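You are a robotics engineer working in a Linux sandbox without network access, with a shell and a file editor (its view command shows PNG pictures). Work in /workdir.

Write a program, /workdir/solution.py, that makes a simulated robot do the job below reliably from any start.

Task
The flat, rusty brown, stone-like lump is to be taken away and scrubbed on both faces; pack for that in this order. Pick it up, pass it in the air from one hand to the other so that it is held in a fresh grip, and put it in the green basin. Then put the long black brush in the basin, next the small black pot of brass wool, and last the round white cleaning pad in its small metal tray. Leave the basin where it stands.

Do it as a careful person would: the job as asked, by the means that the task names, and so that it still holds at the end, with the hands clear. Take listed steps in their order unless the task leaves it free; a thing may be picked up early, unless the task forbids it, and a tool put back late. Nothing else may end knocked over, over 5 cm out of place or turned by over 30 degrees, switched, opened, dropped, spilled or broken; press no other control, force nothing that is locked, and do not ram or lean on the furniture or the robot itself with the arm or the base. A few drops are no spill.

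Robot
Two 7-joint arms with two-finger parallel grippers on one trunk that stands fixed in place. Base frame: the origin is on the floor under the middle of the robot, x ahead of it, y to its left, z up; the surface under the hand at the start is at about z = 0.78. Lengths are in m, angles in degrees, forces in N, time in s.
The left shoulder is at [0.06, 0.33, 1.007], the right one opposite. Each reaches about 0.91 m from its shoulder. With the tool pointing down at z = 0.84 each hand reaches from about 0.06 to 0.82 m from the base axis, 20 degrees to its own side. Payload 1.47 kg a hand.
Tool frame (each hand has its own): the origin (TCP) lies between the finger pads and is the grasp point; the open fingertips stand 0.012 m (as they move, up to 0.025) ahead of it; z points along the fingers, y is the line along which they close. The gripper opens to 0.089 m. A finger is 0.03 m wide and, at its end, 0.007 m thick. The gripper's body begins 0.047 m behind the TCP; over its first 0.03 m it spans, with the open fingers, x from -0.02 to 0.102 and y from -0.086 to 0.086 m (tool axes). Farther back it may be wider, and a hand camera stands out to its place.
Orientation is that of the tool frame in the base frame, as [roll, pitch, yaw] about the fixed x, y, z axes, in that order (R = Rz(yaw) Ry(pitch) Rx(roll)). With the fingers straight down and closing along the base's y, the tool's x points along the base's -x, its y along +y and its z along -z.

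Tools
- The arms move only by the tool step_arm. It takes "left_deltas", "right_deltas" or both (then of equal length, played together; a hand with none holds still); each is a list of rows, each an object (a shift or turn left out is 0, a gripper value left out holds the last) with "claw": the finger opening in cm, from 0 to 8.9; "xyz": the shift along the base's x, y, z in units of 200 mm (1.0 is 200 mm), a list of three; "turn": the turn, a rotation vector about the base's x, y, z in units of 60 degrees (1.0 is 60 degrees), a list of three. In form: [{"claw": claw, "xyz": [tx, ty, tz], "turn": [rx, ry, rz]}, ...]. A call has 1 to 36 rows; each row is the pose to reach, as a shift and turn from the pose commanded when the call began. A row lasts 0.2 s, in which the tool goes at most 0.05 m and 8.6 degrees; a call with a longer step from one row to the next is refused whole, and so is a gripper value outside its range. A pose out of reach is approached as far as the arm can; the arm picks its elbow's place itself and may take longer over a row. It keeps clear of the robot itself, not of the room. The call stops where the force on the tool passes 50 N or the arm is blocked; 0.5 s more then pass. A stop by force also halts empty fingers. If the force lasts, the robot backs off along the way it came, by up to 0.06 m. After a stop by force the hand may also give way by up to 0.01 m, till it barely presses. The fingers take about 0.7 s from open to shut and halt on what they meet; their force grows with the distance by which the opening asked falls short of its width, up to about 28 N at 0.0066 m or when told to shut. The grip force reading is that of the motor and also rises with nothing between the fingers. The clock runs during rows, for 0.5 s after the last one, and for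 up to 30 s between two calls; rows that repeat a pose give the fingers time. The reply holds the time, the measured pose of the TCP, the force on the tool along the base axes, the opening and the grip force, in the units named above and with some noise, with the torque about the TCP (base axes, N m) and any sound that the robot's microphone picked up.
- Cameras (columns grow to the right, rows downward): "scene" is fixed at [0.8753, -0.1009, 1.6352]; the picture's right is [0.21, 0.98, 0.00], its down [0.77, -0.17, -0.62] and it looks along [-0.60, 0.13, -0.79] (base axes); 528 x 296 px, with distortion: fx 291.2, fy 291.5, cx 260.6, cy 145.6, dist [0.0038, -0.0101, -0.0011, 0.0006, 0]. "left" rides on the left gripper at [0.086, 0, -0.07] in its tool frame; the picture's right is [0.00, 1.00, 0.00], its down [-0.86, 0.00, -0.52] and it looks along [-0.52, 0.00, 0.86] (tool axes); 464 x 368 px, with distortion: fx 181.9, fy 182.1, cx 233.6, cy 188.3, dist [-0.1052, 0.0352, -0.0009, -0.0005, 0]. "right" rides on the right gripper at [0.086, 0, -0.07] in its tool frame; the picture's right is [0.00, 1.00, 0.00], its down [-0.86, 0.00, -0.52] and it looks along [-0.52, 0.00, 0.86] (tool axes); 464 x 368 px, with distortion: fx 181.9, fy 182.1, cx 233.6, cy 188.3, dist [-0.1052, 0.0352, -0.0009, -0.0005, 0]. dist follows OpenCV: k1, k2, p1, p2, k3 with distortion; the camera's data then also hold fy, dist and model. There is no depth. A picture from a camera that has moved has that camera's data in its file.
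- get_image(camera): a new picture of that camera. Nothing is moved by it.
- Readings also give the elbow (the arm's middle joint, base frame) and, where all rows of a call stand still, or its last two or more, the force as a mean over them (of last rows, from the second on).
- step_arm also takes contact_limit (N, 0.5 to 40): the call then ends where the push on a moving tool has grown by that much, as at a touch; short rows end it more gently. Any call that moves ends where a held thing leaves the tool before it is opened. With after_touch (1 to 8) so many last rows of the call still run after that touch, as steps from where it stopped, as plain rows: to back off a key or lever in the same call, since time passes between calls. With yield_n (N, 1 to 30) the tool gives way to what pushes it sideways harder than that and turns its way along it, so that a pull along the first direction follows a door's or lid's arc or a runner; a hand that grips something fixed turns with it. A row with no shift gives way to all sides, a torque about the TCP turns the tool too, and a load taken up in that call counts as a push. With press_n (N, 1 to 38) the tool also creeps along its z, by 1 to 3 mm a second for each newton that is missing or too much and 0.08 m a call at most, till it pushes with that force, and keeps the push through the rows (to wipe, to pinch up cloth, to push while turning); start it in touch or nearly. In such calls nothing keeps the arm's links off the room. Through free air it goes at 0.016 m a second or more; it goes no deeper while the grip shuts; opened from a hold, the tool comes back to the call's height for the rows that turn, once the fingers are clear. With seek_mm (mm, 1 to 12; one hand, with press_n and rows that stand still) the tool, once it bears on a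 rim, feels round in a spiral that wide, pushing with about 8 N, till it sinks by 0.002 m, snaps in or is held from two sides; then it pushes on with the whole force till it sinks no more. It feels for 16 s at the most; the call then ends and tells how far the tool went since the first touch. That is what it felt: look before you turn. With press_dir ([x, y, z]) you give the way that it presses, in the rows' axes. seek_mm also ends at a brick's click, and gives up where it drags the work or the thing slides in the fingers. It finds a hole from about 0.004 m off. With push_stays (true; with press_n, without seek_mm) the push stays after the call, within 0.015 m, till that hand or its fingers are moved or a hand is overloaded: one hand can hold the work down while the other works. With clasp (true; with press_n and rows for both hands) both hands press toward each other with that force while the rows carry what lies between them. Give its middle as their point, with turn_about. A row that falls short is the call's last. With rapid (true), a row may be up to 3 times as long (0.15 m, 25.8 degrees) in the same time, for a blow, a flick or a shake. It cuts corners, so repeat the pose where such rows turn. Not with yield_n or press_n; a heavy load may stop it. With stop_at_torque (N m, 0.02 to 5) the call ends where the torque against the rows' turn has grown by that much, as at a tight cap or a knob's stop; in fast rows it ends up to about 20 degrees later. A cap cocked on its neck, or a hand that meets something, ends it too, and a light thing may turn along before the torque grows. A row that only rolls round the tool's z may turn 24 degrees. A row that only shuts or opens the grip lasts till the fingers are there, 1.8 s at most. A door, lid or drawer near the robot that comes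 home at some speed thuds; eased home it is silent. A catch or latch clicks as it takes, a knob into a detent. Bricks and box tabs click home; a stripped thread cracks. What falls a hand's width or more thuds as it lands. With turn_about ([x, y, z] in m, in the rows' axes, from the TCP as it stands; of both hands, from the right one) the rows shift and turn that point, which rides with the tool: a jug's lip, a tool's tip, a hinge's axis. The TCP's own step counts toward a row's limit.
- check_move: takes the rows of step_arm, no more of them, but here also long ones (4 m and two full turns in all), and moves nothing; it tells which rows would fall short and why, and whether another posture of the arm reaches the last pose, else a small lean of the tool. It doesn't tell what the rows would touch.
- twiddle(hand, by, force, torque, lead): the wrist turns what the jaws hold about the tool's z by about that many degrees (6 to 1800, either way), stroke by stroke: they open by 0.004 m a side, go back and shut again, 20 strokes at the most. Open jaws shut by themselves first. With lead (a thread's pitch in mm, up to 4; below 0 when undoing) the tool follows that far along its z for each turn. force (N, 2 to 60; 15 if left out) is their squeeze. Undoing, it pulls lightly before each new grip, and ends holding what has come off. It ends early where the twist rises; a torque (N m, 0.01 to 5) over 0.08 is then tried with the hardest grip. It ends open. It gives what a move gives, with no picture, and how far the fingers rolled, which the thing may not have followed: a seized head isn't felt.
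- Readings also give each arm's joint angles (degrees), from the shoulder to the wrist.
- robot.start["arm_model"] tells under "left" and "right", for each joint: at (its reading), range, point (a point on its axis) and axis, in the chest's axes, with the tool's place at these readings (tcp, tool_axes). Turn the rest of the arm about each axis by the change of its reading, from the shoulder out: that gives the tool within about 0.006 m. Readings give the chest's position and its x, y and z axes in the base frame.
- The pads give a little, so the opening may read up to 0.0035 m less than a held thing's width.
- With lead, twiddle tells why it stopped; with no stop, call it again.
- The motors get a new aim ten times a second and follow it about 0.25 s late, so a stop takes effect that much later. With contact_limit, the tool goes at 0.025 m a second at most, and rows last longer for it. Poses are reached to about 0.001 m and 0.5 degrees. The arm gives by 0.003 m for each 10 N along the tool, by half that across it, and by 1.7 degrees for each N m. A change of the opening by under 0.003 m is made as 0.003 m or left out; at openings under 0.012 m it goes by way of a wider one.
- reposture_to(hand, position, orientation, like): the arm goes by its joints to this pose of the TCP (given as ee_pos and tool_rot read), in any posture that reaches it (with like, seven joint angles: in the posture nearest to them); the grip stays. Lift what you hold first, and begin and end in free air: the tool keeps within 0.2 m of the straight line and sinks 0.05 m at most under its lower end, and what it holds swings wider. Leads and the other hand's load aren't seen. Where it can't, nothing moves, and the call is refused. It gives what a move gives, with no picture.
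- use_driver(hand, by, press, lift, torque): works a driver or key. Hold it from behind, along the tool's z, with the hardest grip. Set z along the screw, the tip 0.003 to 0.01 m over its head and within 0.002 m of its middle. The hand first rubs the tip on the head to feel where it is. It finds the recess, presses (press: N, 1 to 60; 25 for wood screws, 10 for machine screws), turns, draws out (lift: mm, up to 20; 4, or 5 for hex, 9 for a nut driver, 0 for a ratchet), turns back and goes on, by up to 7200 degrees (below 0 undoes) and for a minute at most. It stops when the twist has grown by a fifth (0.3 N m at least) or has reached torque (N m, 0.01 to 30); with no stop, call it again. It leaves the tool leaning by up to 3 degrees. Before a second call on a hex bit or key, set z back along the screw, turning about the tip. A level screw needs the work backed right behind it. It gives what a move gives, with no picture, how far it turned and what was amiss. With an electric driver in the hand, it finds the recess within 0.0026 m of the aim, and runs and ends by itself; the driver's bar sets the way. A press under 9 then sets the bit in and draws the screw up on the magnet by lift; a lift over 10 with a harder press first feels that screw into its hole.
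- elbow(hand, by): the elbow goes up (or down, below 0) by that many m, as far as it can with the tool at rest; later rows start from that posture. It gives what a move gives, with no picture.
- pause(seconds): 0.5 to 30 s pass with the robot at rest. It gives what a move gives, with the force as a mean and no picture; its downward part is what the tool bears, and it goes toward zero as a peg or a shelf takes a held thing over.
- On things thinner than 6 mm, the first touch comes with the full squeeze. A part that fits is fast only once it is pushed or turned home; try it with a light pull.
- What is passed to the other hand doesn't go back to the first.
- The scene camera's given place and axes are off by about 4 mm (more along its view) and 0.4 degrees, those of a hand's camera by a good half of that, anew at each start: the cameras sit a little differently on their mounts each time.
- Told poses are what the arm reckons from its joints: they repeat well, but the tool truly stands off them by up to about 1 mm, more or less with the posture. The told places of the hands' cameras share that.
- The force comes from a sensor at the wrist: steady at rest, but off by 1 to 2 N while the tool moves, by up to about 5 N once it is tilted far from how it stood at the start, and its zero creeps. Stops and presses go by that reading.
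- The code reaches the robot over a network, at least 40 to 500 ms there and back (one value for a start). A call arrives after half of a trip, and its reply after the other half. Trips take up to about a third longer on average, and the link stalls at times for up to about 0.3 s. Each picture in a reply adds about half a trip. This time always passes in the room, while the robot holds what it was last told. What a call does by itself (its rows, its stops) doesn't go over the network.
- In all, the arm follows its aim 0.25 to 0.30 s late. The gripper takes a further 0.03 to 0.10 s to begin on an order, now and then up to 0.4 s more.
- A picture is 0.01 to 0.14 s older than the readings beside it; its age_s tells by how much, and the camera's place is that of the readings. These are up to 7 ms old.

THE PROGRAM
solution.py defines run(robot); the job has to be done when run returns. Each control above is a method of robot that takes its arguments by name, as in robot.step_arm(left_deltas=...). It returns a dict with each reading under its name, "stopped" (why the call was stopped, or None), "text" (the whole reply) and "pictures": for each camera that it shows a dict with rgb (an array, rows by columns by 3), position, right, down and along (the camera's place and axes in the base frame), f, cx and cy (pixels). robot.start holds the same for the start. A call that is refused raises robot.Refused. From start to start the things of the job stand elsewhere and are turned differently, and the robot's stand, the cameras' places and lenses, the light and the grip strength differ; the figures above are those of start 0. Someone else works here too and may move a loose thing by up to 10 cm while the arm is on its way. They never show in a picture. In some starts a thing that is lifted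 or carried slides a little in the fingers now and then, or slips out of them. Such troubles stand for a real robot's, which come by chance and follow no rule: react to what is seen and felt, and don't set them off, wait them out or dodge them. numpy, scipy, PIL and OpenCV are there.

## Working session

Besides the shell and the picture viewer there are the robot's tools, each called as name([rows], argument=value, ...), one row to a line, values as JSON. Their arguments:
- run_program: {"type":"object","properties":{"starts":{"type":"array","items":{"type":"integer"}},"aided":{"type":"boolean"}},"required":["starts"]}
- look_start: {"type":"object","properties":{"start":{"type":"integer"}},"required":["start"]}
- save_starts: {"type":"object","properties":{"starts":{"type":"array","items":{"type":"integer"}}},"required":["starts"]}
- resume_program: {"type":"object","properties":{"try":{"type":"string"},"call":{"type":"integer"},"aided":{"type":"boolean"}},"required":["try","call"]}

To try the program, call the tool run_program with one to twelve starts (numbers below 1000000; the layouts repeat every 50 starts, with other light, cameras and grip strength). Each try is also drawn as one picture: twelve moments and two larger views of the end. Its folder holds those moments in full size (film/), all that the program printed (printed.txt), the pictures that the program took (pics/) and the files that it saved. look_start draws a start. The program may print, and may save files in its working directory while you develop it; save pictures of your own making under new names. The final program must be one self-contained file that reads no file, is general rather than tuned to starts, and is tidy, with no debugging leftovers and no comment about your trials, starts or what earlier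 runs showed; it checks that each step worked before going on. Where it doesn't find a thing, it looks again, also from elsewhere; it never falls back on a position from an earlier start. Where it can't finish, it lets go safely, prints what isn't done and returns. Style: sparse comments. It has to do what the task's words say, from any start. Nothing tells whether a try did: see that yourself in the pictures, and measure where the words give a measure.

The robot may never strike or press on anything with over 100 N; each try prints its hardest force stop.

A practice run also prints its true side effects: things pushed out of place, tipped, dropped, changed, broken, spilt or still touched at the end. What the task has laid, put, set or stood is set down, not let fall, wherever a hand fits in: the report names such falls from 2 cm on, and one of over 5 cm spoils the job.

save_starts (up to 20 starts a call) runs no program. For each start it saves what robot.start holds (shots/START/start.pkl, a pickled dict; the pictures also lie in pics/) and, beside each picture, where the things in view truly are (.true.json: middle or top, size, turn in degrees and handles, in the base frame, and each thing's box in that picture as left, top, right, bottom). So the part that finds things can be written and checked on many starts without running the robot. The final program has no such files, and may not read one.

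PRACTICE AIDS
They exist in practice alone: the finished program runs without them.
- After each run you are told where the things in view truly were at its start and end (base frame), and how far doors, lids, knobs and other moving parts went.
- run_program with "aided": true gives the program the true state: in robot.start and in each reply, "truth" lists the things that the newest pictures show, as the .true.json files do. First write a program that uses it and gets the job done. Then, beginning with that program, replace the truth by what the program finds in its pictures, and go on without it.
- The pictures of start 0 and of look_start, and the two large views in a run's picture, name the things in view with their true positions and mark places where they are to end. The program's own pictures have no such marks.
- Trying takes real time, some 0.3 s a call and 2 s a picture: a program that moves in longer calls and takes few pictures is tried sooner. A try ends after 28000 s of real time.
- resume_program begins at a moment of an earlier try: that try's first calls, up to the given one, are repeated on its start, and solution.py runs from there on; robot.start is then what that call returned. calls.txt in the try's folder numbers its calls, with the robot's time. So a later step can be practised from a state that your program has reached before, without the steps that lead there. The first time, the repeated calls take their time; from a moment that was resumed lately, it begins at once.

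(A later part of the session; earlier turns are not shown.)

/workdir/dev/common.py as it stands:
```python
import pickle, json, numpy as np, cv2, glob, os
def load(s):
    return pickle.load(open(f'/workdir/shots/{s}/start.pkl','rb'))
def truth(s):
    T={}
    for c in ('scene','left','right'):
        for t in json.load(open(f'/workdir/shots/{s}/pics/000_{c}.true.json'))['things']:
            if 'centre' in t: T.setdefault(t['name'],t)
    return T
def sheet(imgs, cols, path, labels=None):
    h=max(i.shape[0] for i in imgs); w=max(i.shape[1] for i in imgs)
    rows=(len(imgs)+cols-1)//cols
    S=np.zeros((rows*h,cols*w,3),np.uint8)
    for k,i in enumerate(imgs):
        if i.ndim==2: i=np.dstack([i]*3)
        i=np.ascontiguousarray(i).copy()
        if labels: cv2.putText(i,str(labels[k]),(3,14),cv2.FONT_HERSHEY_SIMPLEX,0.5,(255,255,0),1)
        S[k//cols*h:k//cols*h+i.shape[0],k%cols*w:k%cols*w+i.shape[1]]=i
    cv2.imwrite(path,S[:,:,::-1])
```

```bash
cd /workdir/dev; python3 -c "
from common import *
for s in range(50):
    T=truth(s)
    print(s,' | '.join(n[:5]+' '+(str(T[n]['centre'][:2])+' %d'%T[n]['yaw'] if n in T else 'NONE') for n in ['rusty scrap iron lump','flux brush','brass wool tip cleaner','alcohol pad','basin']), T['basin']['foot_top_z'])
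sheet([load(s)['pictures']['scene']['rgb'] for s in range(12,24)],3,'../view/a.png',list(range(12,24)))
sheet([load(s)['pictures']['scene']['rgb'] for s in range(24,36)],3,'../view/b.png',list(range(24,36)))
sheet([load(s)['pictures']['scene']['rgb'] for s in range(36,50)],3,'../view/c.png',list(range(36,50)))
"
```

```text
0 rusty [0.31, -0.211] -61 | flux  [0.62, -0.015] 94 | brass [0.54, 0.13] 90 | alcoh [0.616, 0.123] 86 | basin [0.34, 0.13] 90 [0.78, 0.887]
1 rusty [0.38, -0.234] -173 | flux  [0.62, -0.015] 94 | brass [0.54, 0.13] 90 | alcoh [0.649, 0.125] -25 | basin [0.34, 0.13] 90 [0.78, 0.887]
2 rusty [0.29, -0.208] 68 | flux  [0.62, -0.015] 94 | brass [0.54, 0.13] 90 | alcoh [0.64, 0.127] 41 | basin [0.34, 0.13] 90 [0.78, 0.887]
3 rusty [0.295, -0.236] 25 | flux  [0.62, -0.015] 94 | brass [0.54, 0.13] 90 | alcoh [0.642, 0.141] -15 | basin [0.34, 0.13] 90 [0.78, 0.887]
4 rusty [0.367, -0.123] -6 | flux  [0.836, 0.128] 64 | brass [0.54, 0.13] 90 | alcoh [0.66, 0.107] -145 | basin [0.34, 0.13] 90 [0.78, 0.887]
5 rusty [0.337, -0.314] 149 | flux  [0.333, -0.141] -171 | brass [0.54, 0.13] 90 | alcoh [0.655, 0.133] -164 | basin [0.34, 0.13] 90 [0.78, 0.887]
6 rusty [0.352, -0.345] -56 | flux  [0.62, -0.015] 94 | brass [0.54, 0.13] 90 | alcoh [0.625, 0.14] 90 | basin [0.34, 0.13] 90 [0.78, 0.887]
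7 rusty [0.287, -0.108] -60 | flux  [0.62, 0.035] 94 | brass [0.54, 0.18] 90 | alcoh [0.649, 0.163] 93 | basin [0.34, 0.18] 90 [0.78, 0.887]
8 rusty [0.316, -0.242] -24 | flux  [0.62, 0.035] 94 | brass [0.54, 0.18] 90 | alcoh [0.663, 0.184] -69 | basin [0.34, 0.18] 90 [0.78, 0.887]
9 rusty [0.245, -0.182] -9 | flux  [0.629, -0.038] 91 | brass [0.643, 0.089] 179 | alcoh [0.831, 0.081] 19 | basin [0.34, 0.08] 90 [0.78, 0.887]
10 rusty [0.374, -0.065] -87 | flux  [0.62, 0.035] 94 | brass [0.54, 0.18] 90 | alcoh [0.625, 0.19] 90 | basin [0.34, 0.18] 90 [0.78, 0.887]
11 rusty [0.428, -0.343] 67 | flux  [0.62, -0.015] 94 | brass [0.54, 0.13] 90 | alcoh [0.832, 0.157] -54 | basin [0.34, 0.13] 90 [0.78, 0.887]
12 rusty [0.359, -0.138] 159 | flux  [0.62, 0.035] 94 | brass [0.54, 0.18] 90 | alcoh [0.625, 0.19] 90 | basin [0.34, 0.18] 90 [0.78, 0.887]
13 rusty [0.394, -0.311] -145 | flux  [0.657, -0.11] -174 | brass [0.54, 0.13] 90 | alcoh [0.636, 0.128] 9 | basin [0.34, 0.13] 90 [0.78, 0.887]
14 rusty [0.295, -0.17] -28 | flux  [0.62, -0.015] 94 | brass [0.54, 0.13] 90 | alcoh [0.624, 0.123] 24 | basin [0.34, 0.13] 90 [0.78, 0.887]
15 rusty [0.234, -0.221] 132 | flux  [0.62, -0.015] 94 | brass [0.54, 0.13] 90 | alcoh [0.635, 0.138] -121 | basin [0.34, 0.13] 90 [0.78, 0.887]
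16 rusty [0.292, -0.182] -120 | flux  [0.62, 0.035] 94 | brass [0.54, 0.18] 90 | alcoh [0.65, 0.174] 128 | basin [0.34, 0.18] 90 [0.78, 0.887]
17 rusty [0.279, -0.125] 28 | flux  [0.62, -0.015] 94 | brass [0.54, 0.13] 90 | alcoh [0.617, 0.123] -81 | basin [0.34, 0.13] 90 [0.78, 0.887]
18 rusty [0.383, -0.316] 177 | flux  [0.62, -0.015] 94 | brass [0.549, 0.14] -176 | alcoh [0.649, 0.135] -128 | basin [0.34, 0.13] 90 [0.78, 0.887]
19 rusty [0.287, -0.169] -171 | flux  [0.67, 0.035] 94 | brass [0.621, 0.189] -106 | alcoh [0.913, 0.188] 13 | basin [0.39, 0.18] 90 [0.78, 0.887]
20 rusty [0.258, -0.075] 159 | flux  [0.632, 0.02] 89 | brass [0.54, 0.18] 90 | alcoh [0.659, 0.184] -111 | basin [0.34, 0.18] 90 [0.78, 0.887]
21 rusty [0.245, -0.288] 86 | flux  [0.62, -0.015] 94 | brass [0.54, 0.13] 90 | alcoh [0.625, 0.14] 90 | basin [0.34, 0.13] 90 [0.78, 0.887]
22 rusty [0.323, -0.056] -126 | flux  [0.62, 0.035] 94 | brass [0.622, 0.184] 37 | alcoh [0.827, 0.182] 123 | basin [0.34, 0.18] 90 [0.78, 0.887]
23 rusty [0.34, -0.333] -73 | flux  [0.62, -0.065] 94 | brass [0.54, 0.08] 90 | alcoh [0.658, 0.061] -64 | basin [0.34, 0.08] 90 [0.78, 0.887]
24 rusty [0.371, -0.325] 45 | flux  [0.62, -0.015] 94 | brass [0.54, 0.13] 90 | alcoh [0.652, 0.123] 97 | basin [0.34, 0.13] 90 [0.78, 0.887]
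25 rusty [0.315, -0.165] -173 | flux  [0.62, -0.065] 94 | brass [0.54, 0.08] 90 | alcoh [0.625, 0.09] 90 | basin [0.34, 0.08] 90 [0.78, 0.887]
26 rusty [0.294, -0.158] 176 | flux  [0.62, -0.015] 94 | brass [0.54, 0.13] 90 | alcoh [0.631, 0.145] 100 | basin [0.34, 0.13] 90 [0.78, 0.887]
27 rusty [0.343, -0.152] 4 | flux  [0.67, -0.015] 94 | brass [0.485, -0.085] -85 | alcoh [0.653, 0.129] -142 | basin [0.39, 0.13] 90 [0.78, 0.887]
28 rusty [0.414, -0.209] 13 | flux  [0.67, 0.035] 94 | brass [0.59, 0.18] 90 | alcoh [0.709, 0.177] -145 | basin [0.39, 0.18] 90 [0.78, 0.887]
29 rusty [0.382, -0.211] -86 | flux  [0.62, -0.065] 94 | brass [0.54, 0.08] 90 | alcoh [0.648, 0.093] -124 | basin [0.34, 0.08] 90 [0.78, 0.887]
30 rusty [0.366, -0.203] 110 | flux  [0.67, -0.065] 94 | brass [0.59, 0.08] 90 | alcoh [0.685, 0.091] 85 | basin [0.39, 0.08] 90 [0.78, 0.887]
31 rusty [0.354, -0.229] 170 | flux  [0.495, -0.352] -107 | brass [0.59, 0.08] 90 | alcoh [0.675, 0.09] 90 | basin [0.39, 0.08] 90 [0.78, 0.887]
32 rusty [0.348, -0.112] -93 | flux  [0.67, 0.035] 94 | brass [0.651, 0.182] -44 | alcoh [0.908, 0.274] 90 | basin [0.39, 0.18] 90 [0.78, 0.887]
33 rusty [0.337, -0.301] -111 | flux  [0.62, -0.065] 94 | brass [0.54, 0.08] 90 | alcoh [0.631, 0.09] 51 | basin [0.34, 0.08] 90 [0.78, 0.887]
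34 rusty [0.279, -0.254] 165 | flux  [0.62, -0.015] 94 | brass [0.54, 0.13] 90 | alcoh [0.646, 0.138] 31 | basin [0.34, 0.13] 90 [0.78, 0.887]
35 rusty [0.307, -0.199] 54 | flux  [0.62, 0.035] 94 | brass [0.54, 0.18] 90 | alcoh [0.832, 0.242] 78 | basin [0.34, 0.18] 90 [0.78, 0.887]
36 rusty [0.413, -0.365] 22 | flux  [0.62, -0.015] 94 | brass [0.561, 0.136] 176 | alcoh [0.664, 0.151] 88 | basin [0.34, 0.13] 90 [0.78, 0.887]
37 rusty [0.283, -0.252] 172 | flux  [0.62, -0.015] 94 | brass [0.54, 0.13] 90 | alcoh [0.625, 0.14] 90 | basin [0.34, 0.13] 90 [0.78, 0.887]
38 rusty [0.236, -0.205] -73 | flux  [0.62, -0.015] 94 | brass [0.54, 0.13] 90 | alcoh [0.635, 0.133] 118 | basin [0.34, 0.13] 90 [0.78, 0.887]
39 rusty [0.289, -0.135] -87 | flux  [0.62, -0.015] 94 | brass [0.62, 0.128] -74 | alcoh [0.86, 0.178] 147 | basin [0.34, 0.13] 90 [0.78, 0.887]
40 rusty [0.308, -0.089] -157 | flux  [0.62, 0.035] 94 | brass [0.54, 0.18] 90 | alcoh [0.645, 0.167] -94 | basin [0.34, 0.18] 90 [0.78, 0.887]
41 rusty [0.323, -0.183] 115 | flux  [0.376, -0.073] -162 | brass [0.54, 0.13] 90 | alcoh [0.629, 0.123] 83 | basin [0.34, 0.13] 90 [0.78, 0.887]
42 rusty [0.261, -0.123] 146 | flux  [0.342, -0.224] -162 | brass [0.54, 0.13] 90 | alcoh [0.834, 0.159] 147 | basin [0.34, 0.13] 90 [0.78, 0.887]
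43 rusty [0.367, -0.142] -174 | flux  [0.62, -0.015] 94 | brass [0.54, 0.13] 90 | alcoh [0.652, 0.147] -170 | basin [0.34, 0.13] 90 [0.78, 0.887]
44 rusty [0.425, -0.091] 86 | flux  [0.67, -0.015] 94 | brass [0.655, 0.139] 23 | alcoh [0.914, 0.135] -3 | basin [0.39, 0.13] 90 [0.78, 0.887]
45 rusty [0.425, -0.325] -180 | flux  [0.67, -0.015] 94 | brass [0.59, 0.13] 90 | alcoh [0.672, 0.119] -95 | basin [0.39, 0.13] 90 [0.78, 0.887]
46 rusty [0.287, -0.135] -170 | flux  [0.67, -0.015] 94 | brass [0.59, 0.13] 90 | alcoh [0.675, 0.14] 90 | basin [0.39, 0.13] 90 [0.78, 0.887]
47 rusty [0.264, -0.119] -59 | flux  [0.62, 0.035] 94 | brass [0.54, 0.18] 90 | alcoh [0.625, 0.19] 90 | basin [0.34, 0.18] 90 [0.78, 0.887]
48 rusty [0.268, -0.237] 5 | flux  [0.62, -0.015] 94 | brass [0.54, 0.13] 90 | alcoh [0.657, 0.125] 129 | basin [0.34, 0.13] 90 [0.78, 0.887]
49 rusty [0.381, -0.123] -142 | flux  [0.67, -0.015] 94 | brass [0.59, 0.13] 90 | alcoh [0.702, 0.123] 86 | basin [0.39, 0.13] 90 [0.78, 0.887]
```

View /workdir/view/b.png

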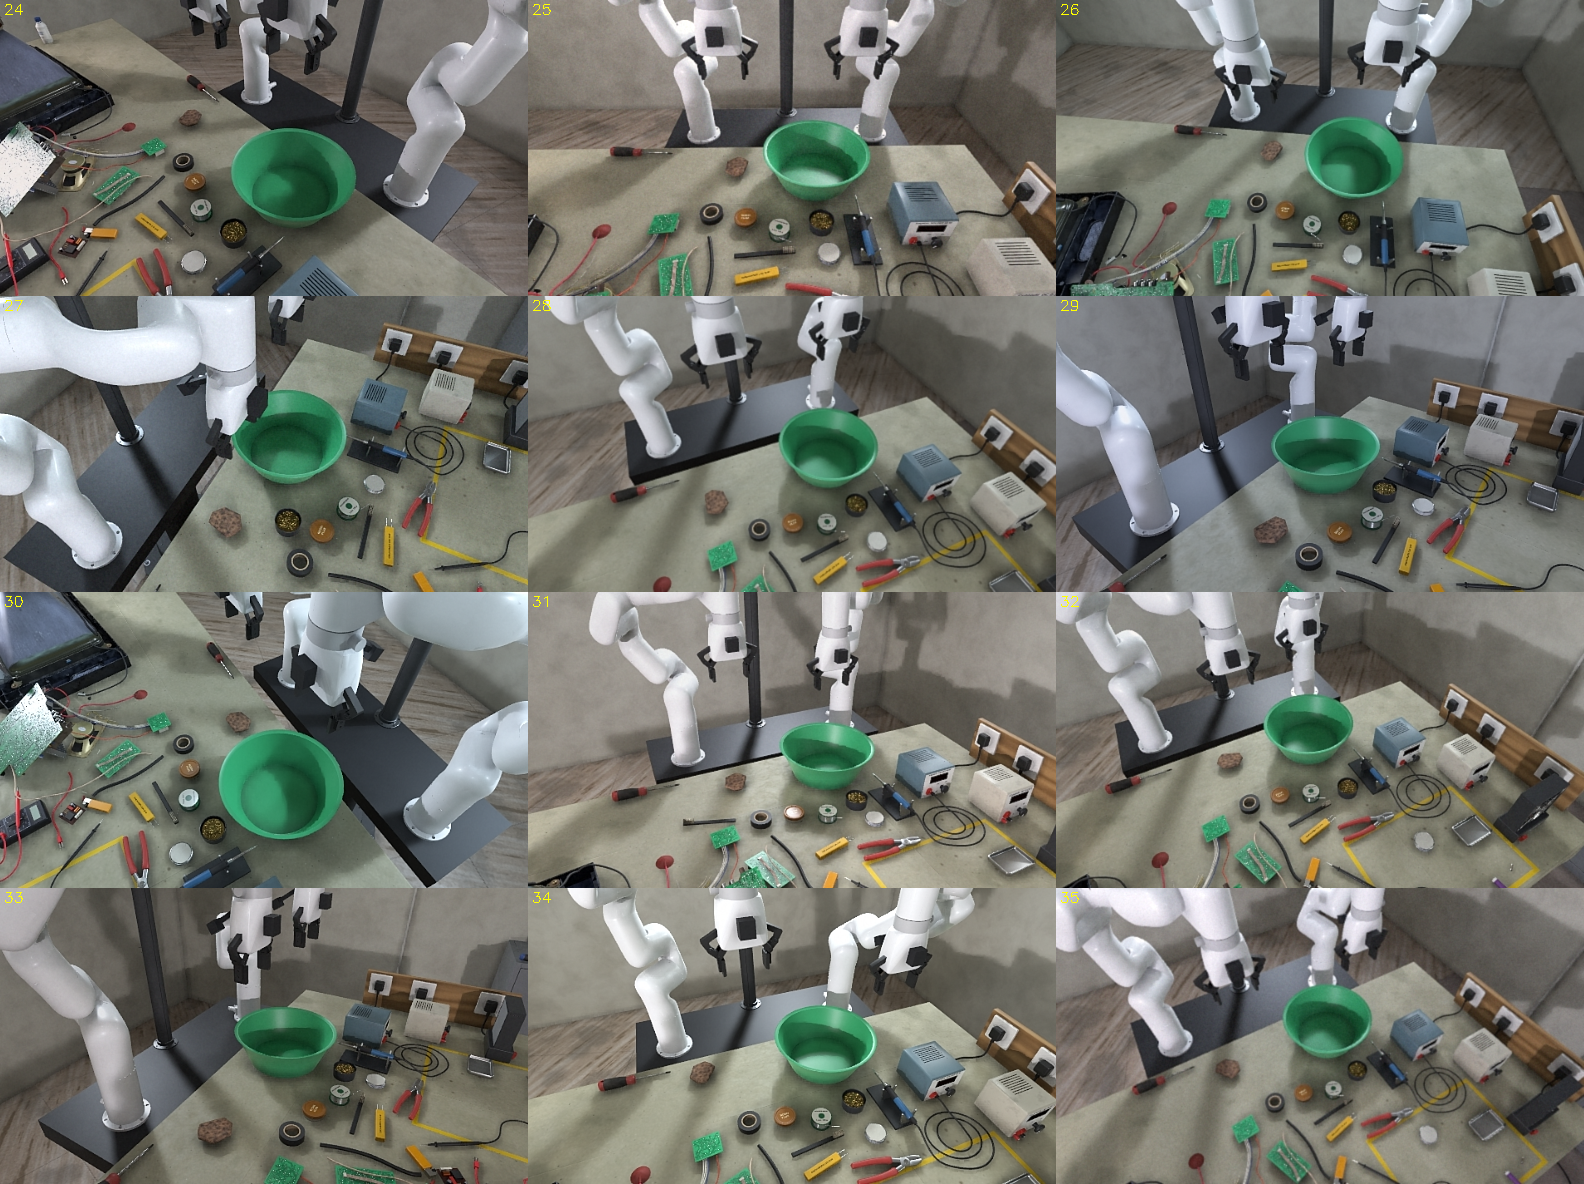

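```bash
cd /workdir; cat > dev/base0.py <<'E'
import numpy as np, cv2, pickle, time
from scipy.spatial.transform import Rotation as Rot
def rotm(rpy): return Rot.from_euler('xyz',rpy,degrees=True).as_matrix()
def down(az, tilt=0):
    a=np.radians(az); x=np.array([np.cos(a),np.sin(a),0]); z=np.array([0,0,-1.]); y=np.cross(z,x)
    return Rot.from_rotvec(y*np.radians(tilt)).as_matrix()@np.column_stack([x,y,z])
class B:
    def __init__(s,robot):
        s.r=robot; s.last=robot.start; s.n=0
    def pose(s,h): return np.array(s.last[h+'_ee_pos']), rotm(s.last[h+'_tool_rot'])
    def rows(s,h,p,R,claw=None,step=0.04,n=None):
        p0,R0=s.pose(h); d=np.array(p)-p0; w=Rot.from_matrix((R0 if R is None else R)@R0.T).as_rotvec(degrees=True)
        n=n or int(max(1,np.ceil(np.linalg.norm(d)/step),np.ceil(np.linalg.norm(w)/8)))
        rows=[dict(xyz=list(d*k/n/0.2),turn=list(w*k/n/60)) for k in range(1,n+1)]
        if claw is not None:
            for r in rows: r['claw']=claw*100
        return rows
    def move(s,h,p,R=None,claw=None,step=0.04,**k):
        s.last=s.r.step_arm(**{h+'_deltas':s.rows(h,p,R,claw,step)},**k)
        print('move',h,np.round(p,3),'->',s.last[h+'_ee_pos'],s.last[h+'_tool_rot'],s.last[h+'_joint angles'],s.last['stopped'],list(s.last.get('pictures',{})),s.last['time'])
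        return s.last
    def claw(s,h,w):
        s.last=s.r.step_arm(**{h+'_deltas':[dict(claw=w*100)]})
        print('claw',h,w,s.last[h+'_gripper_width'],s.last[h+'_gripper_force'],s.last[h+'_contact_force'],s.last['stopped'])
    def snap(s,cam,name):
        r=s.r.get_image(camera=cam)
        pickle.dump(r,open(name+'.pkl','wb'))
        return r
E
cat dev/base0.py > solution.py; cat >> solution.py <<'E'
def run(robot):
    b=B(robot)
    T={t['name']:t for t in robot.start['truth'] if 'centre' in t}
    c=np.array(T['rusty scrap iron lump']['centre'])
    r=b.move('right',c+[0.086,0,0.10],down(180))
    print(r['text']); print(r.keys())
    r=b.snap('right','lump0'); print(r['text']); print(r.keys())
    b.move('right',c+[0.05,0,0.05],down(180)); b.snap('right','lump1')
    b.move('right',c+[0.0,0,0.05],down(180)); b.snap('right','lump2')
    b.move('right',c+[-0.05,0,0.05],down(180)); b.snap('right','lump3')
    b.move('right',[0.35,-0.25,1.05],down(180))
    b.move('left',[0.62,0.06,1.05],down(180))
    b.move('left',[0.65,0.06,0.92],down(180)); b.snap('left','row0')
    b.move('left',[0.65,0.0,0.86],down(180)); b.snap('left','row1')
    b.move('left',[0.62,0.10,0.89],down(180)); b.snap('left','row2')
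    b.move('left',[0.62,0.10,1.05],down(180)); b.snap('left','row3')
    print(robot.check_move(left_deltas=b.rows('left',[0.91,0.14,0.80],down(180),n=3))['text'])
    print(robot.check_move(left_deltas=b.rows('left',[0.91,0.14,0.80],down(180,-30),n=3)))
    b.move('left',[0.40,0.13,1.0],down(180)); b.snap('left','basin')
    b.claw('left',0.04); b.snap('left','c40')
    b.claw('left',0.0); b.snap('left','c0')
E
```

```text
(no output)
```

run_program(starts=[0], aided=true)

```text
start 0: the program ran to its end; ended at 34 s after 26 calls; force stops 0; side effects: none; picture: runs/004_start0/film.png
truly, at the start (base frame, m): rusty scrap iron lump middle [0.31, -0.211, 0.792], turned -61.0 degrees; basin top [0.34, 0.13, 0.784], turned 90.0 degrees; flux brush middle [0.62, -0.015, 0.789], turned 94.0 degrees; brass wool tip cleaner middle [0.54, 0.13, 0.795], turned 90.0 degrees; alcohol pad middle [0.616, 0.123, 0.787], turned 86.0 degrees; basin middle [0.34, 0.13, 0.833], turned 90.0 degrees; soldering iron middle [0.573, 0.23, 0.825], turned -180.0 degrees; soldering station middle [0.544, 0.38, 0.83], turned 90.0 degrees; insulating tape middle [0.5, -0.165, 0.789], turned 90.0 degrees; lid middle [0.52, -0.07, 0.798], turned 90.0 degrees; soldering iron stand middle [0.58, 0.23, 0.807], turned 90.0 degrees; rosin tin middle [0.52, -0.07, 0.79], turned 90.0 degrees; soldering station switch middle [0.611, 0.344, 0.814], turned to -12.0 degrees (shut -12.0, open 12.0); tube neck board middle [0.535, -0.281, 0.789], turned 90.0 degrees; solder reel middle [0.566, 0.028, 0.794], turned 70.0 degrees; temperature dial middle [0.618, 0.398, 0.813], turned to 0.0 degrees (shut 0.0, open 270.0)
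truly, at the end (base frame, m): rusty scrap iron lump middle [0.31, -0.211, 0.792], turned -61.0 degrees; basin top [0.34, 0.13, 0.784], turned 90.0 degrees; flux brush middle [0.62, -0.015, 0.789], turned 94.0 degrees; brass wool tip cleaner middle [0.54, 0.13, 0.795], turned 90.0 degrees; alcohol pad middle [0.616, 0.123, 0.787], turned 86.0 degrees; basin middle [0.34, 0.13, 0.833], turned 90.0 degrees; soldering iron middle [0.573, 0.23, 0.825], turned -180.0 degrees; solder reel middle [0.566, 0.028, 0.794], turned 70.0 degrees; soldering iron stand middle [0.58, 0.23, 0.807], turned 90.0 degrees; lid middle [0.52, -0.07, 0.798], turned 90.0 degrees; insulating tape middle [0.5, -0.165, 0.789], turned 90.0 degrees; rosin tin middle [0.52, -0.07, 0.79], turned 90.0 degrees; tube neck board middle [0.535, -0.281, 0.789], turned 90.0 degrees; soldering station middle [0.544, 0.38, 0.83], turned 90.0 degrees; soldering station switch middle [0.611, 0.344, 0.814], turned to -12.0 degrees (shut -12.0, open 12.0); cross screwdriver middle [0.23, -0.45, 0.795], turned 90.0 degrees
truly, parts that move: soldering station switch turns from -12 (shut) to 12 (open) degrees: -12 at the start, -12 to -12 on the way, -12 at the end; temperature dial turns from 0 (shut) to 270 (open) degrees: 0 at the start, 0 to 0 on the way, 0 at the end
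4]}, {'name': 'basin', 'top': [0.34, 0.13, 0.784], 'size': [0.164, 0.164], 'yaw': 90.0}, {'name': 'flux brush', 'centre': [0.62, -0.015, 0.789], 'size': [0.15, 0.012, 0.018], 'yaw': 94.0, 'tilt': 0, 'foot_top_z': [0.78, 0.798]}, {'name': 'brass wool tip cleaner', 'centre': [0.54, 0.13, 0.795], 'size': [0.068, 0.066, 0.03], 'yaw': 90.0, 'tilt': 0, 'foot_top_z': [0.78, 0.81]}, {'name': 'alcohol pad', 'centre': [0.616, 0.123, 0.787], 'size': [0.056, 0.055, 0.014], 'yaw': 86.0, 'tilt': 0, 'foot_top_z': [0.78, 0.793]}, {'name': 'soldering iron', 'centre': [0.573, 0.23, 0.825], 'size': [0.21, 0.022, 0.022], 'yaw': -180.0, 'tilt': 0, 'foot_top_z': [0.813, 0.837]}, {'name': 'solder reel', 'centre': [0.566, 0.028, 0.794], 'size': [0.074, 0.062, 0.029], 'yaw': 70.0, 'tilt': 0, 'foot_top_z': [0.78, 0.809]}, {'name': 'pliers', 'centre': [0.743, 0.115, 0.788], 'size': [0.173, 0.04, 0.016], 'yaw': 82.0, 'tilt': 1, 'foot_top_z': [0.778, 0.797], 'handles': [[0.729, 0.076, 0.787]]}, {'name': 'soldering iron stand', 'centre': [0.58, 0.23, 0.807], 'size': [0.07, 0.15, 0.055], 'yaw': 90.0, 'tilt': 0, 'foot_top_z': [0.78, 0.835]}, {'name': 'capacitor discharger', 'centre': [0.677, -0.019, 0.787], 'size': [0.125, 0.022, 0.014], 'yaw': 102.0, 'tilt': 0, 'foot_top_z': [0.78, 0.794]}, {'name': 'insulating tape', 'centre': [0.5, -0.165, 0.789], 'size': [0.062, 0.062, 0.019], 'yaw': 90.0, 'tilt': 0, 'foot_top_z': [0.78, 0.799]}, {'name': 'tube neck board', 'centre': [0.535, -0.281, 0.789], 'size': [0.07, 0.06, 0.019], 'yaw': 90.0, 'tilt': 7, 'foot_top_z': [0.775, 0.803]}, {'name': 'lid', 'centre': [0.52, -0.07, 0.798], 'size': [0.062, 0.062, 0.01], 'yaw': 90.0, 'tilt': 0, 'foot_top_z': [0.793, 0.803]}, {'name': 'rosin tin', 'centre': [0.52, -0.07, 0.79], 'size': [0.054, 0.054, 0.019], 'yaw': 90.0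, 'tilt': 0, 'foot_top_z': [0.78, 0.799]}, {'name': 'soldering station switch', 'centre': [0.611, 0.344, 0.814], 'handles': [[0.615, 0.344, 0.814]], 'moves': 'turns', 'axis': [0.0, -1.0, 0.0], 'pivot': [0.607, 0.344, 0.815], 'now': -12.0, 'shut_open': [-12.0, 12.0]}, {'name': 'cross screwdriver', 'centre': [0.23, -0.45, 0.795], 'size': [0.204, 0.034, 0.031], 'yaw': 90.0, 'tilt': 0, 'foot_top_z': [0.78, 0.811], 'handles': [[0.23, -0.506, 0.795]]}], 'pictures': {}}
move left [0.4  0.13 1.  ] -> [0.3992, 0.1304, 0.9997] [-179.9, -0.1, 180.0] [129.4, -72.3, -59.6, 121.8, -58.0, 104.4, -99.8] None [] 28.1
claw left 0.04 0.0404 0.0 [-0.1, 0.1, 0.4] None
claw left 0.0 0.0 20.6 [0.1, 0.2, 0.6] None
```

```bash
cd /workdir; ls runs/004_start0 runs/004_start0/pics; cut -c1-400 runs/004_start0/printed.txt; cat runs/004_start0/calls.txt | cut -c1-200; cd dev; python3 -c "
from common import *
D='../runs/004_start0/'
def im(n): return cv2.resize(list(pickle.load(open(D+n+'.pkl','rb'))['pictures'].values())[0]['rgb'],None,fx=1.6,fy=1.6,interpolation=cv2.INTER_CUBIC)
sheet([im(n) for n in ['lump0','lump1','lump2','lump3']],2,'../view/a.png')
sheet([im(n) for n in ['row0','row1','row2','row3']],2,'../view/b.png')
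sheet([im(n) for n in ['basin','c40','c0']],2,'../view/c.png')
"
```

```text
runs/004_start0:
basin.pkl
c0.pkl
c40.pkl
calls.txt
film
film.png
lump0.pkl
lump1.pkl
lump2.pkl
lump3.pkl
pics
printed.txt
row0.pkl
row1.pkl
row2.pkl
row3.pkl
solution.py

runs/004_start0/pics:
000_left.json
000_left.png
000_right.json
000_right.png
000_scene.json
000_scene.png
002_right.json
002_right.png
004_right.json
004_right.png
007_right.json
007_right.png
009_right.json
009_right.png
014_left.json
014_left.png
017_left.json
017_left.png
019_left.json
019_left.png
022_left.json
022_left.png
026_left.json
026_left.png
029_left.json
029_left.png
031_left.json
031_left.png
move right [ 0.396 -0.211  0.892] -> [0.3956, -0.2114, 0.8924] [-179.9, -0.3, 180.0] [52.7, -18.8, -32.7, 146.1, -12.9, 50.9, -150.3] None [] 2.1
time: 2.1
left_ee_pos: [0.4061, 0.2229, 1.1]
left_tool_rot: [180.0, -0.1, -179.9]
left_contact_force: [0.1, 0.0, 0.2]
left_torque: [0.0, 0.01, 0.0]
left_gripper_width: 0.0888
left_gripper_force: 0.0
left_joint angles: [85.7, -38.7, -46.6, 115.1, -27.0, 93.4, -135.4]
left_elbow: [0.0859, 0.488, 1.2578]
right_ee_pos: [0.3956, -0.2114, 0.8924]
right_tool_rot: [-179.9, -0.3, 180.0]
right_contact_force: [0.2, 0.2, -0.4]
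right_torque: [-0.03, 0.04, 0.01]
right_gripper_width: 0.0888
right_gripper_force: 0.1
right_joint angles: [52.7, -18.8, -32.7, 146.1, -12.9, 50.9, -150.3]
right_elbow: [0.051, -0.389, 1.2991]
right joints allow a turn about the tool's z of: [340.0, -60.0]
chest position: [0.0, 0.0001, 1.0071]
chest axes: [[1.0, 0.0, 0.0], [0.0, 1.0, 0.0], [0.0, 0.0, 1.0]]
dict_keys(['stopped', 'text', 'time', 'left_ee_pos', 'left_tool_rot', 'left_contact_force', 'left_torque', 'left_gripper_width', 'left_gripper_force', 'left_joint angles', 'left_elbow', 'right_ee_pos', 'right_tool_rot', 'right_contact_force', 'right_torque', 'right_gripper_width', 'right_gripper_force', 'right_joint angles', 'right_elbow', "right joints allow a turn about the tool's z of", 'chest 
taken
dict_keys(['stopped', 'text', 'taken', 'truth', 'pictures'])
move right [ 0.36  -0.211  0.842] -> [0.3597, -0.2107, 0.8417] [179.7, 0.3, 180.0] [51.7, -19.0, -31.7, 156.6, -15.2, 40.3, -146.9] None [] 4.3
move right [ 0.31  -0.211  0.842] -> [0.3108, -0.2115, 0.842] [-179.8, 0.4, 180.0] [49.0, -29.3, -26.4, 164.5, -19.0, 43.5, -140.5] None [] 6.4
move right [ 0.26  -0.211  0.842] -> [0.2595, -0.211, 0.8421] [-179.8, -0.2, 180.0] [48.2, -41.4, -21.4, 172.1, -18.7, 49.1, -135.6] None [] 8.7
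move right [ 0.35 -0.25  1.05] -> [0.3502, -0.2494, 1.0504] [179.8, 0.0, -180.0] [50.0, -39.7, -24.8, 133.9, -15.5, 83.3, -147.7] None [] 11.7
move left [0.62 0.06 1.05] -> [0.6201, 0.0595, 1.051] [180.0, -0.2, -179.9] [175.9, -44.7, -119.1, 55.8, -38.1, 96.9, -137.4] None [] 14.3
move left [0.65 0.06 0.92] -> [0.6495, 0.0597, 0.9192] [180.0, 0.0, 180.0] [171.9, -52.4, -121.7, 68.1, -43.1, 80.9, -135.1] None [] 16.1
move left [0.65 0.   0.86] -> [0.6498, 0.0001, 0.8595] [-179.8, 0.1, 180.0] [175.4, -78.8, -90.8, 59.8, -79.8, 94.6, -124.5] None [] 18.7
move left [0.62 0.1  0.89] -> [0.6207, 0.1007, 0.8901] [179.7, 0.2, 180.0] [153.0, -75.1, -86.1, 83.7, -75.9, 95.4, -122.2] None [] 21.3
move left [0.62 0.1  1.05] -> [0.6201, 0.0996, 1.0509] [-179.7, 0.1, -180.0] [162.9, -62.1, -80.7, 61.7, -68.4, 110.0, -129.2] None [] 24.0
left hand would fall short: row 1, 2, 3 (row 1: joint 1 at its end (1 is at the shoulder); short by 0.026 m and 0.0 degrees; no clear posture reaches the last pose from here)
{'stopped': None, 'text': 'left hand would fall short: row 3 (row 3: joint 1 at its end (1 is at the shoulder); short by 0.108 m and 9.0 degrees; no clear posture reaches the last pose from here)', 'left hand would fall short': 'row 3 (row 3: joint 1 at its end (1 is at the shoulder); short by 0.108 m and 9.0 degrees; no clear posture reaches the last pose from here)', 'truth': [{'name': 'rusty sc
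move left [0.4  0.13 1.  ] -> [0.3992, 0.1304, 0.9997] [-179.9, -0.1, 180.0] [129.4, -72.3, -59.6, 121.8, -58.0, 104.4, -99.8] None [] 28.1
claw left 0.04 0.0404 0.0 [-0.1, 0.1, 0.4] None
claw left 0.0 0.0 20.6 [0.1, 0.2, 0.6] None
1 2.1 s step_arm
2 2.6 s get_image
3 4.3 s step_arm
4 4.7 s get_image
5 6.4 s step_arm
6 6.8 s get_image
7 8.7 s step_arm
8 9.2 s get_image
9 11.7 s step_arm
10 14.3 s step_arm
11 16.1 s step_arm
12 16.6 s get_image
13 18.7 s step_arm
14 19.2 s get_image
15 21.3 s step_arm
16 21.8 s get_image
17 24.0 s step_arm
18 24.5 s get_image
19 25.4 s check_move
20 25.9 s check_move
21 28.1 s step_arm
22 28.7 s get_image
23 30.6 s step_arm
24 31.1 s get_image
25 33.0 s step_arm
26 33.4 s get_image
```

View /workdir/view/a.png

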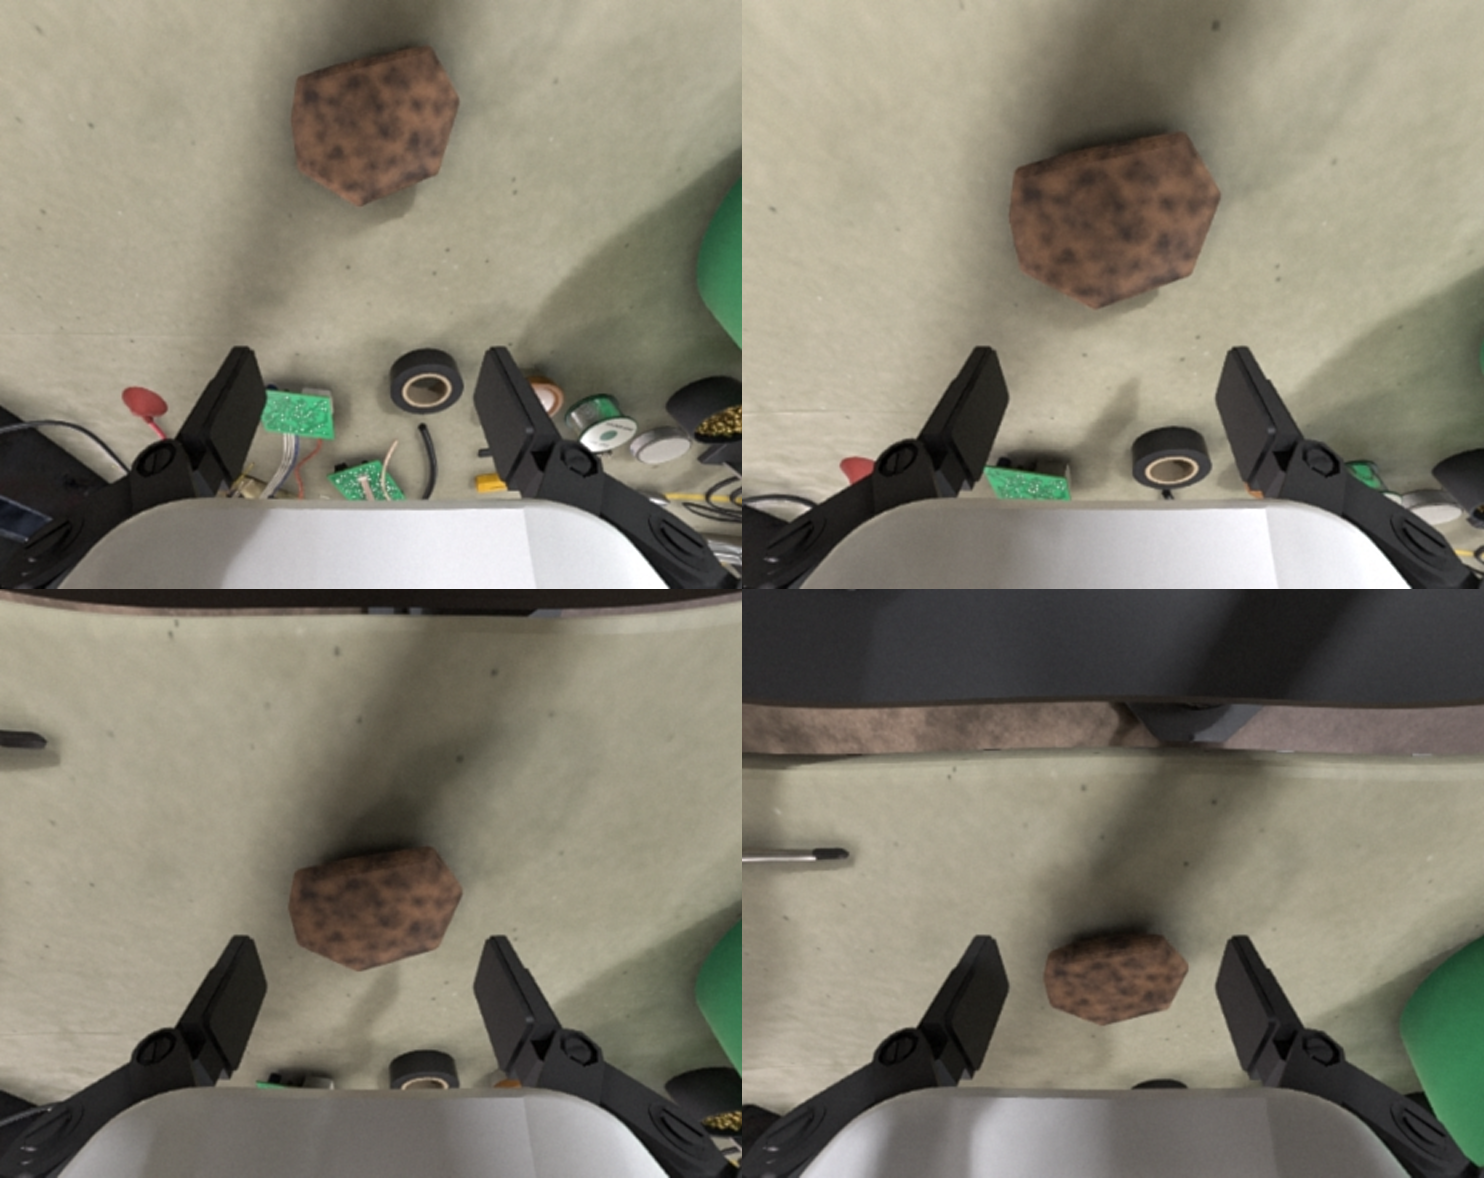

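View /workdir/view/b.png

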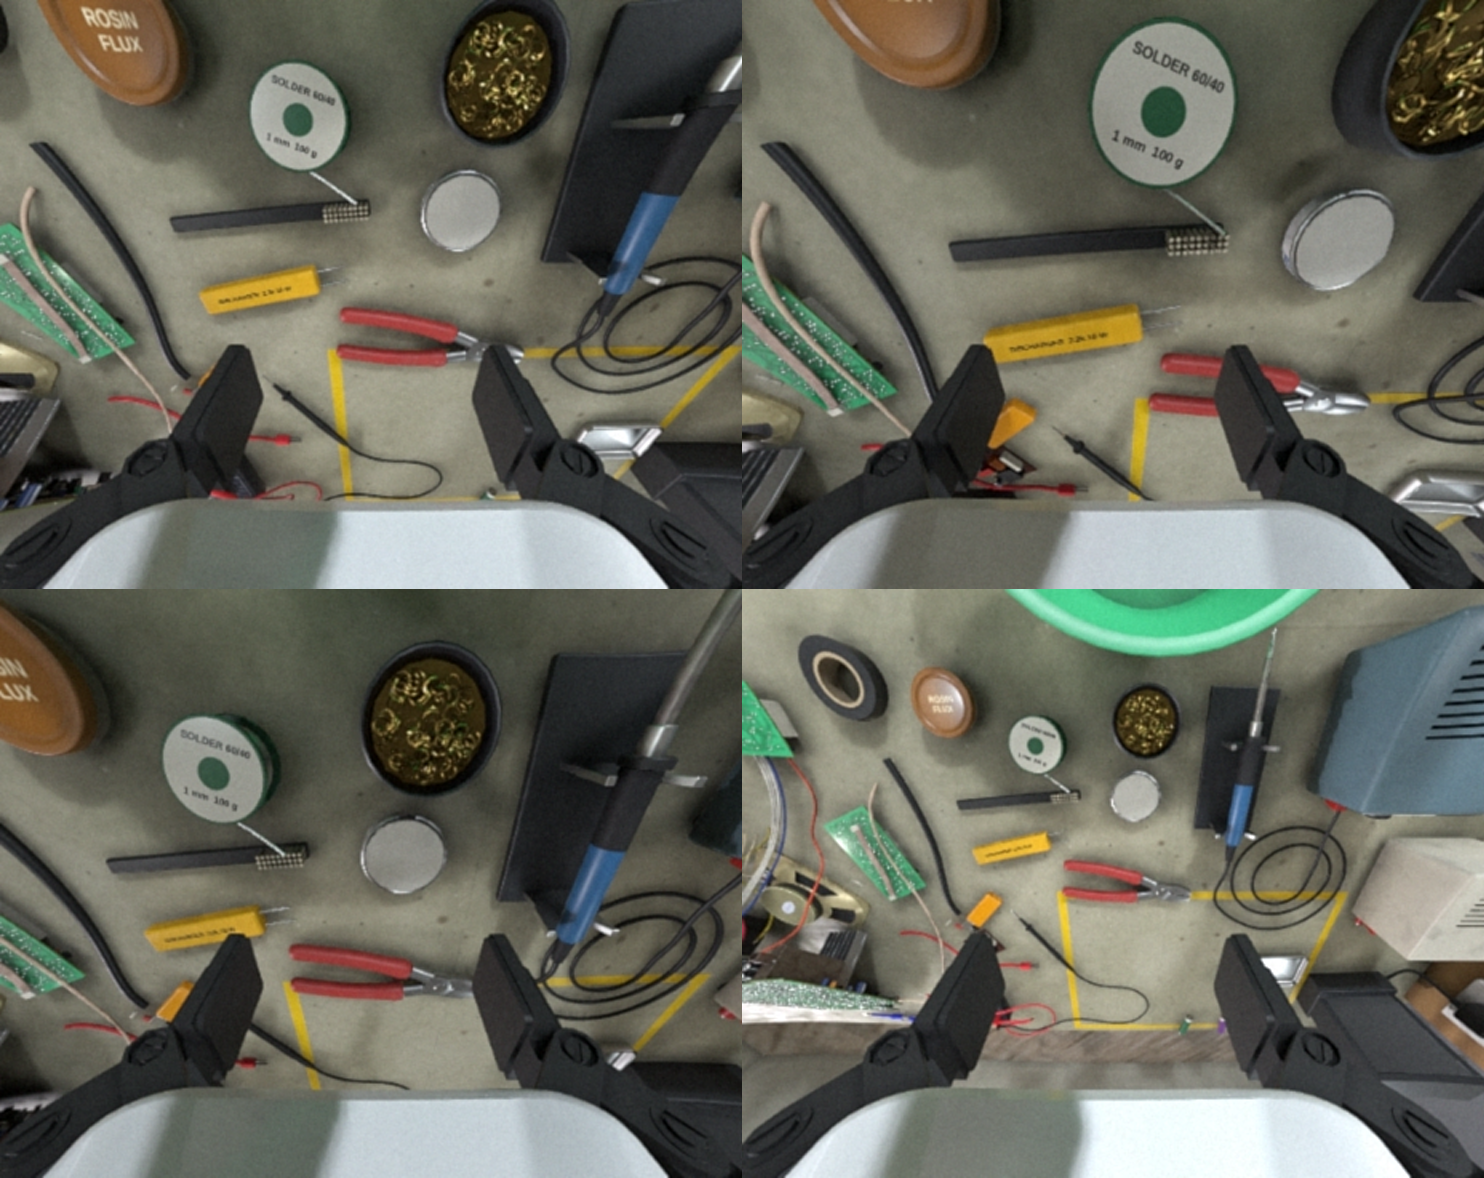

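```bash
cd /workdir/dev; cat >> common.py <<'E'
def project(cam,P):
    d=np.asarray(P,float)-np.asarray(cam['position'])
    z=d@np.asarray(cam['along']); zz=np.maximum(z,1e-4)
    x=d@np.asarray(cam['right'])/zz; y=d@np.asarray(cam['down'])/zz
    k1,k2,p1,p2,k3=cam['dist']; r2=x*x+y*y; g=1+r2*(k1+r2*(k2+r2*k3))
    u=cam['f']*(x*g+2*p1*x*y+p2*(r2+2*x*x))+cam['cx']; v=cam['fy']*(y*g+p1*(r2+2*y*y)+2*p2*x*y)+cam['cy']
    bad=(z<0.01)|(r2>4)
    return np.where(bad,-99,u),np.where(bad,-99,v)
def rays(cam,uv):
    K=np.array([[cam['f'],0,cam['cx']],[0,cam['fy'],cam['cy']],[0,0,1.]])
    n=cv2.undistortPointsIter(np.asarray(uv,float).reshape(-1,1,2),K,np.asarray(cam['dist'],float),None,None,(3,40,1e-9)).reshape(-1,2)
    return n[:,:1]*np.asarray(cam['right'])+n[:,1:]*np.asarray(cam['down'])+np.asarray(cam['along'])
def tri(cams,uvs):
    A=np.zeros((3,3));b=np.zeros(3)
    for c,uv in zip(cams,uvs):
        d=rays(c,[uv])[0]; d/=np.linalg.norm(d); M=np.eye(3)-np.outer(d,d); A+=M; b+=M@c['position']
    return np.linalg.solve(A,b)
def ortho(cam,c,half,z,res,yaw=0):
    g=np.arange(-half,half,res)+res/2
    A,Bb=np.meshgrid(g,g,indexing='ij'); a=np.radians(yaw)
    P=np.stack([c[0]+A*np.cos(a)-Bb*np.sin(a),c[1]+A*np.sin(a)+Bb*np.cos(a),np.full_like(A,z)],-1)
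    u,v=project(cam,P)
    return cv2.remap(cam['rgb'],u.astype('f4'),v.astype('f4'),cv2.INTER_CUBIC)
def pk(path):
    return list(pickle.load(open(path,'rb'))['pictures'].values())[0]
E
python3 -c "
from common import *
D='../runs/004_start0/'
ims=[]
for n in ['lump0','lump1','lump2','lump3']:
    im=ortho(pk(D+n+'.pkl'),[0.31,-0.211],0.06,0.798,0.0003,-61)
    im=np.clip(im*1.5,0,255).astype('u1')
    for k in range(0,400,33):
        im[int(k*100/99),::4]=255; im[::4,int(k*100/99)]=255
    ims.append(im)
for s in [1,2,3,4]:
    t=truth(s)['rusty scrap iron lump']; ims.append(ortho(load(s)['pictures']['right'],t['centre'],0.06,0.798,0.0003,t['yaw']))
sheet(ims,4,'../view/a.png')
c=[pk(D+n+'.pkl') for n in ['row0','row1','row2']]
print('wire tip',tri(c,[(355/1.6,203/1.6),((1222-742)/1.6,232/1.6),(283/1.6,(853-589)/1.6)]))
print('brush butt',tri(c,[(172/1.6,224/1.6),((951-742)/1.6,252/1.6),(108/1.6,(866-589)/1.6)]))
print('brush head',tri(c,[(369/1.6,210/1.6),((1228-742)/1.6,241/1.6),(306/1.6,(860-589)/1.6)]))
"
```

```text
Traceback (most recent call last):
  File "<string>", line 9, in <module>
    im[int(k*100/99),::4]=255; im[::4,int(k*100/99)]=255
    ~~^^^^^^^^^^^^^^^^^^^
IndexError: index 400 is out of bounds for axis 0 with size 400
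```

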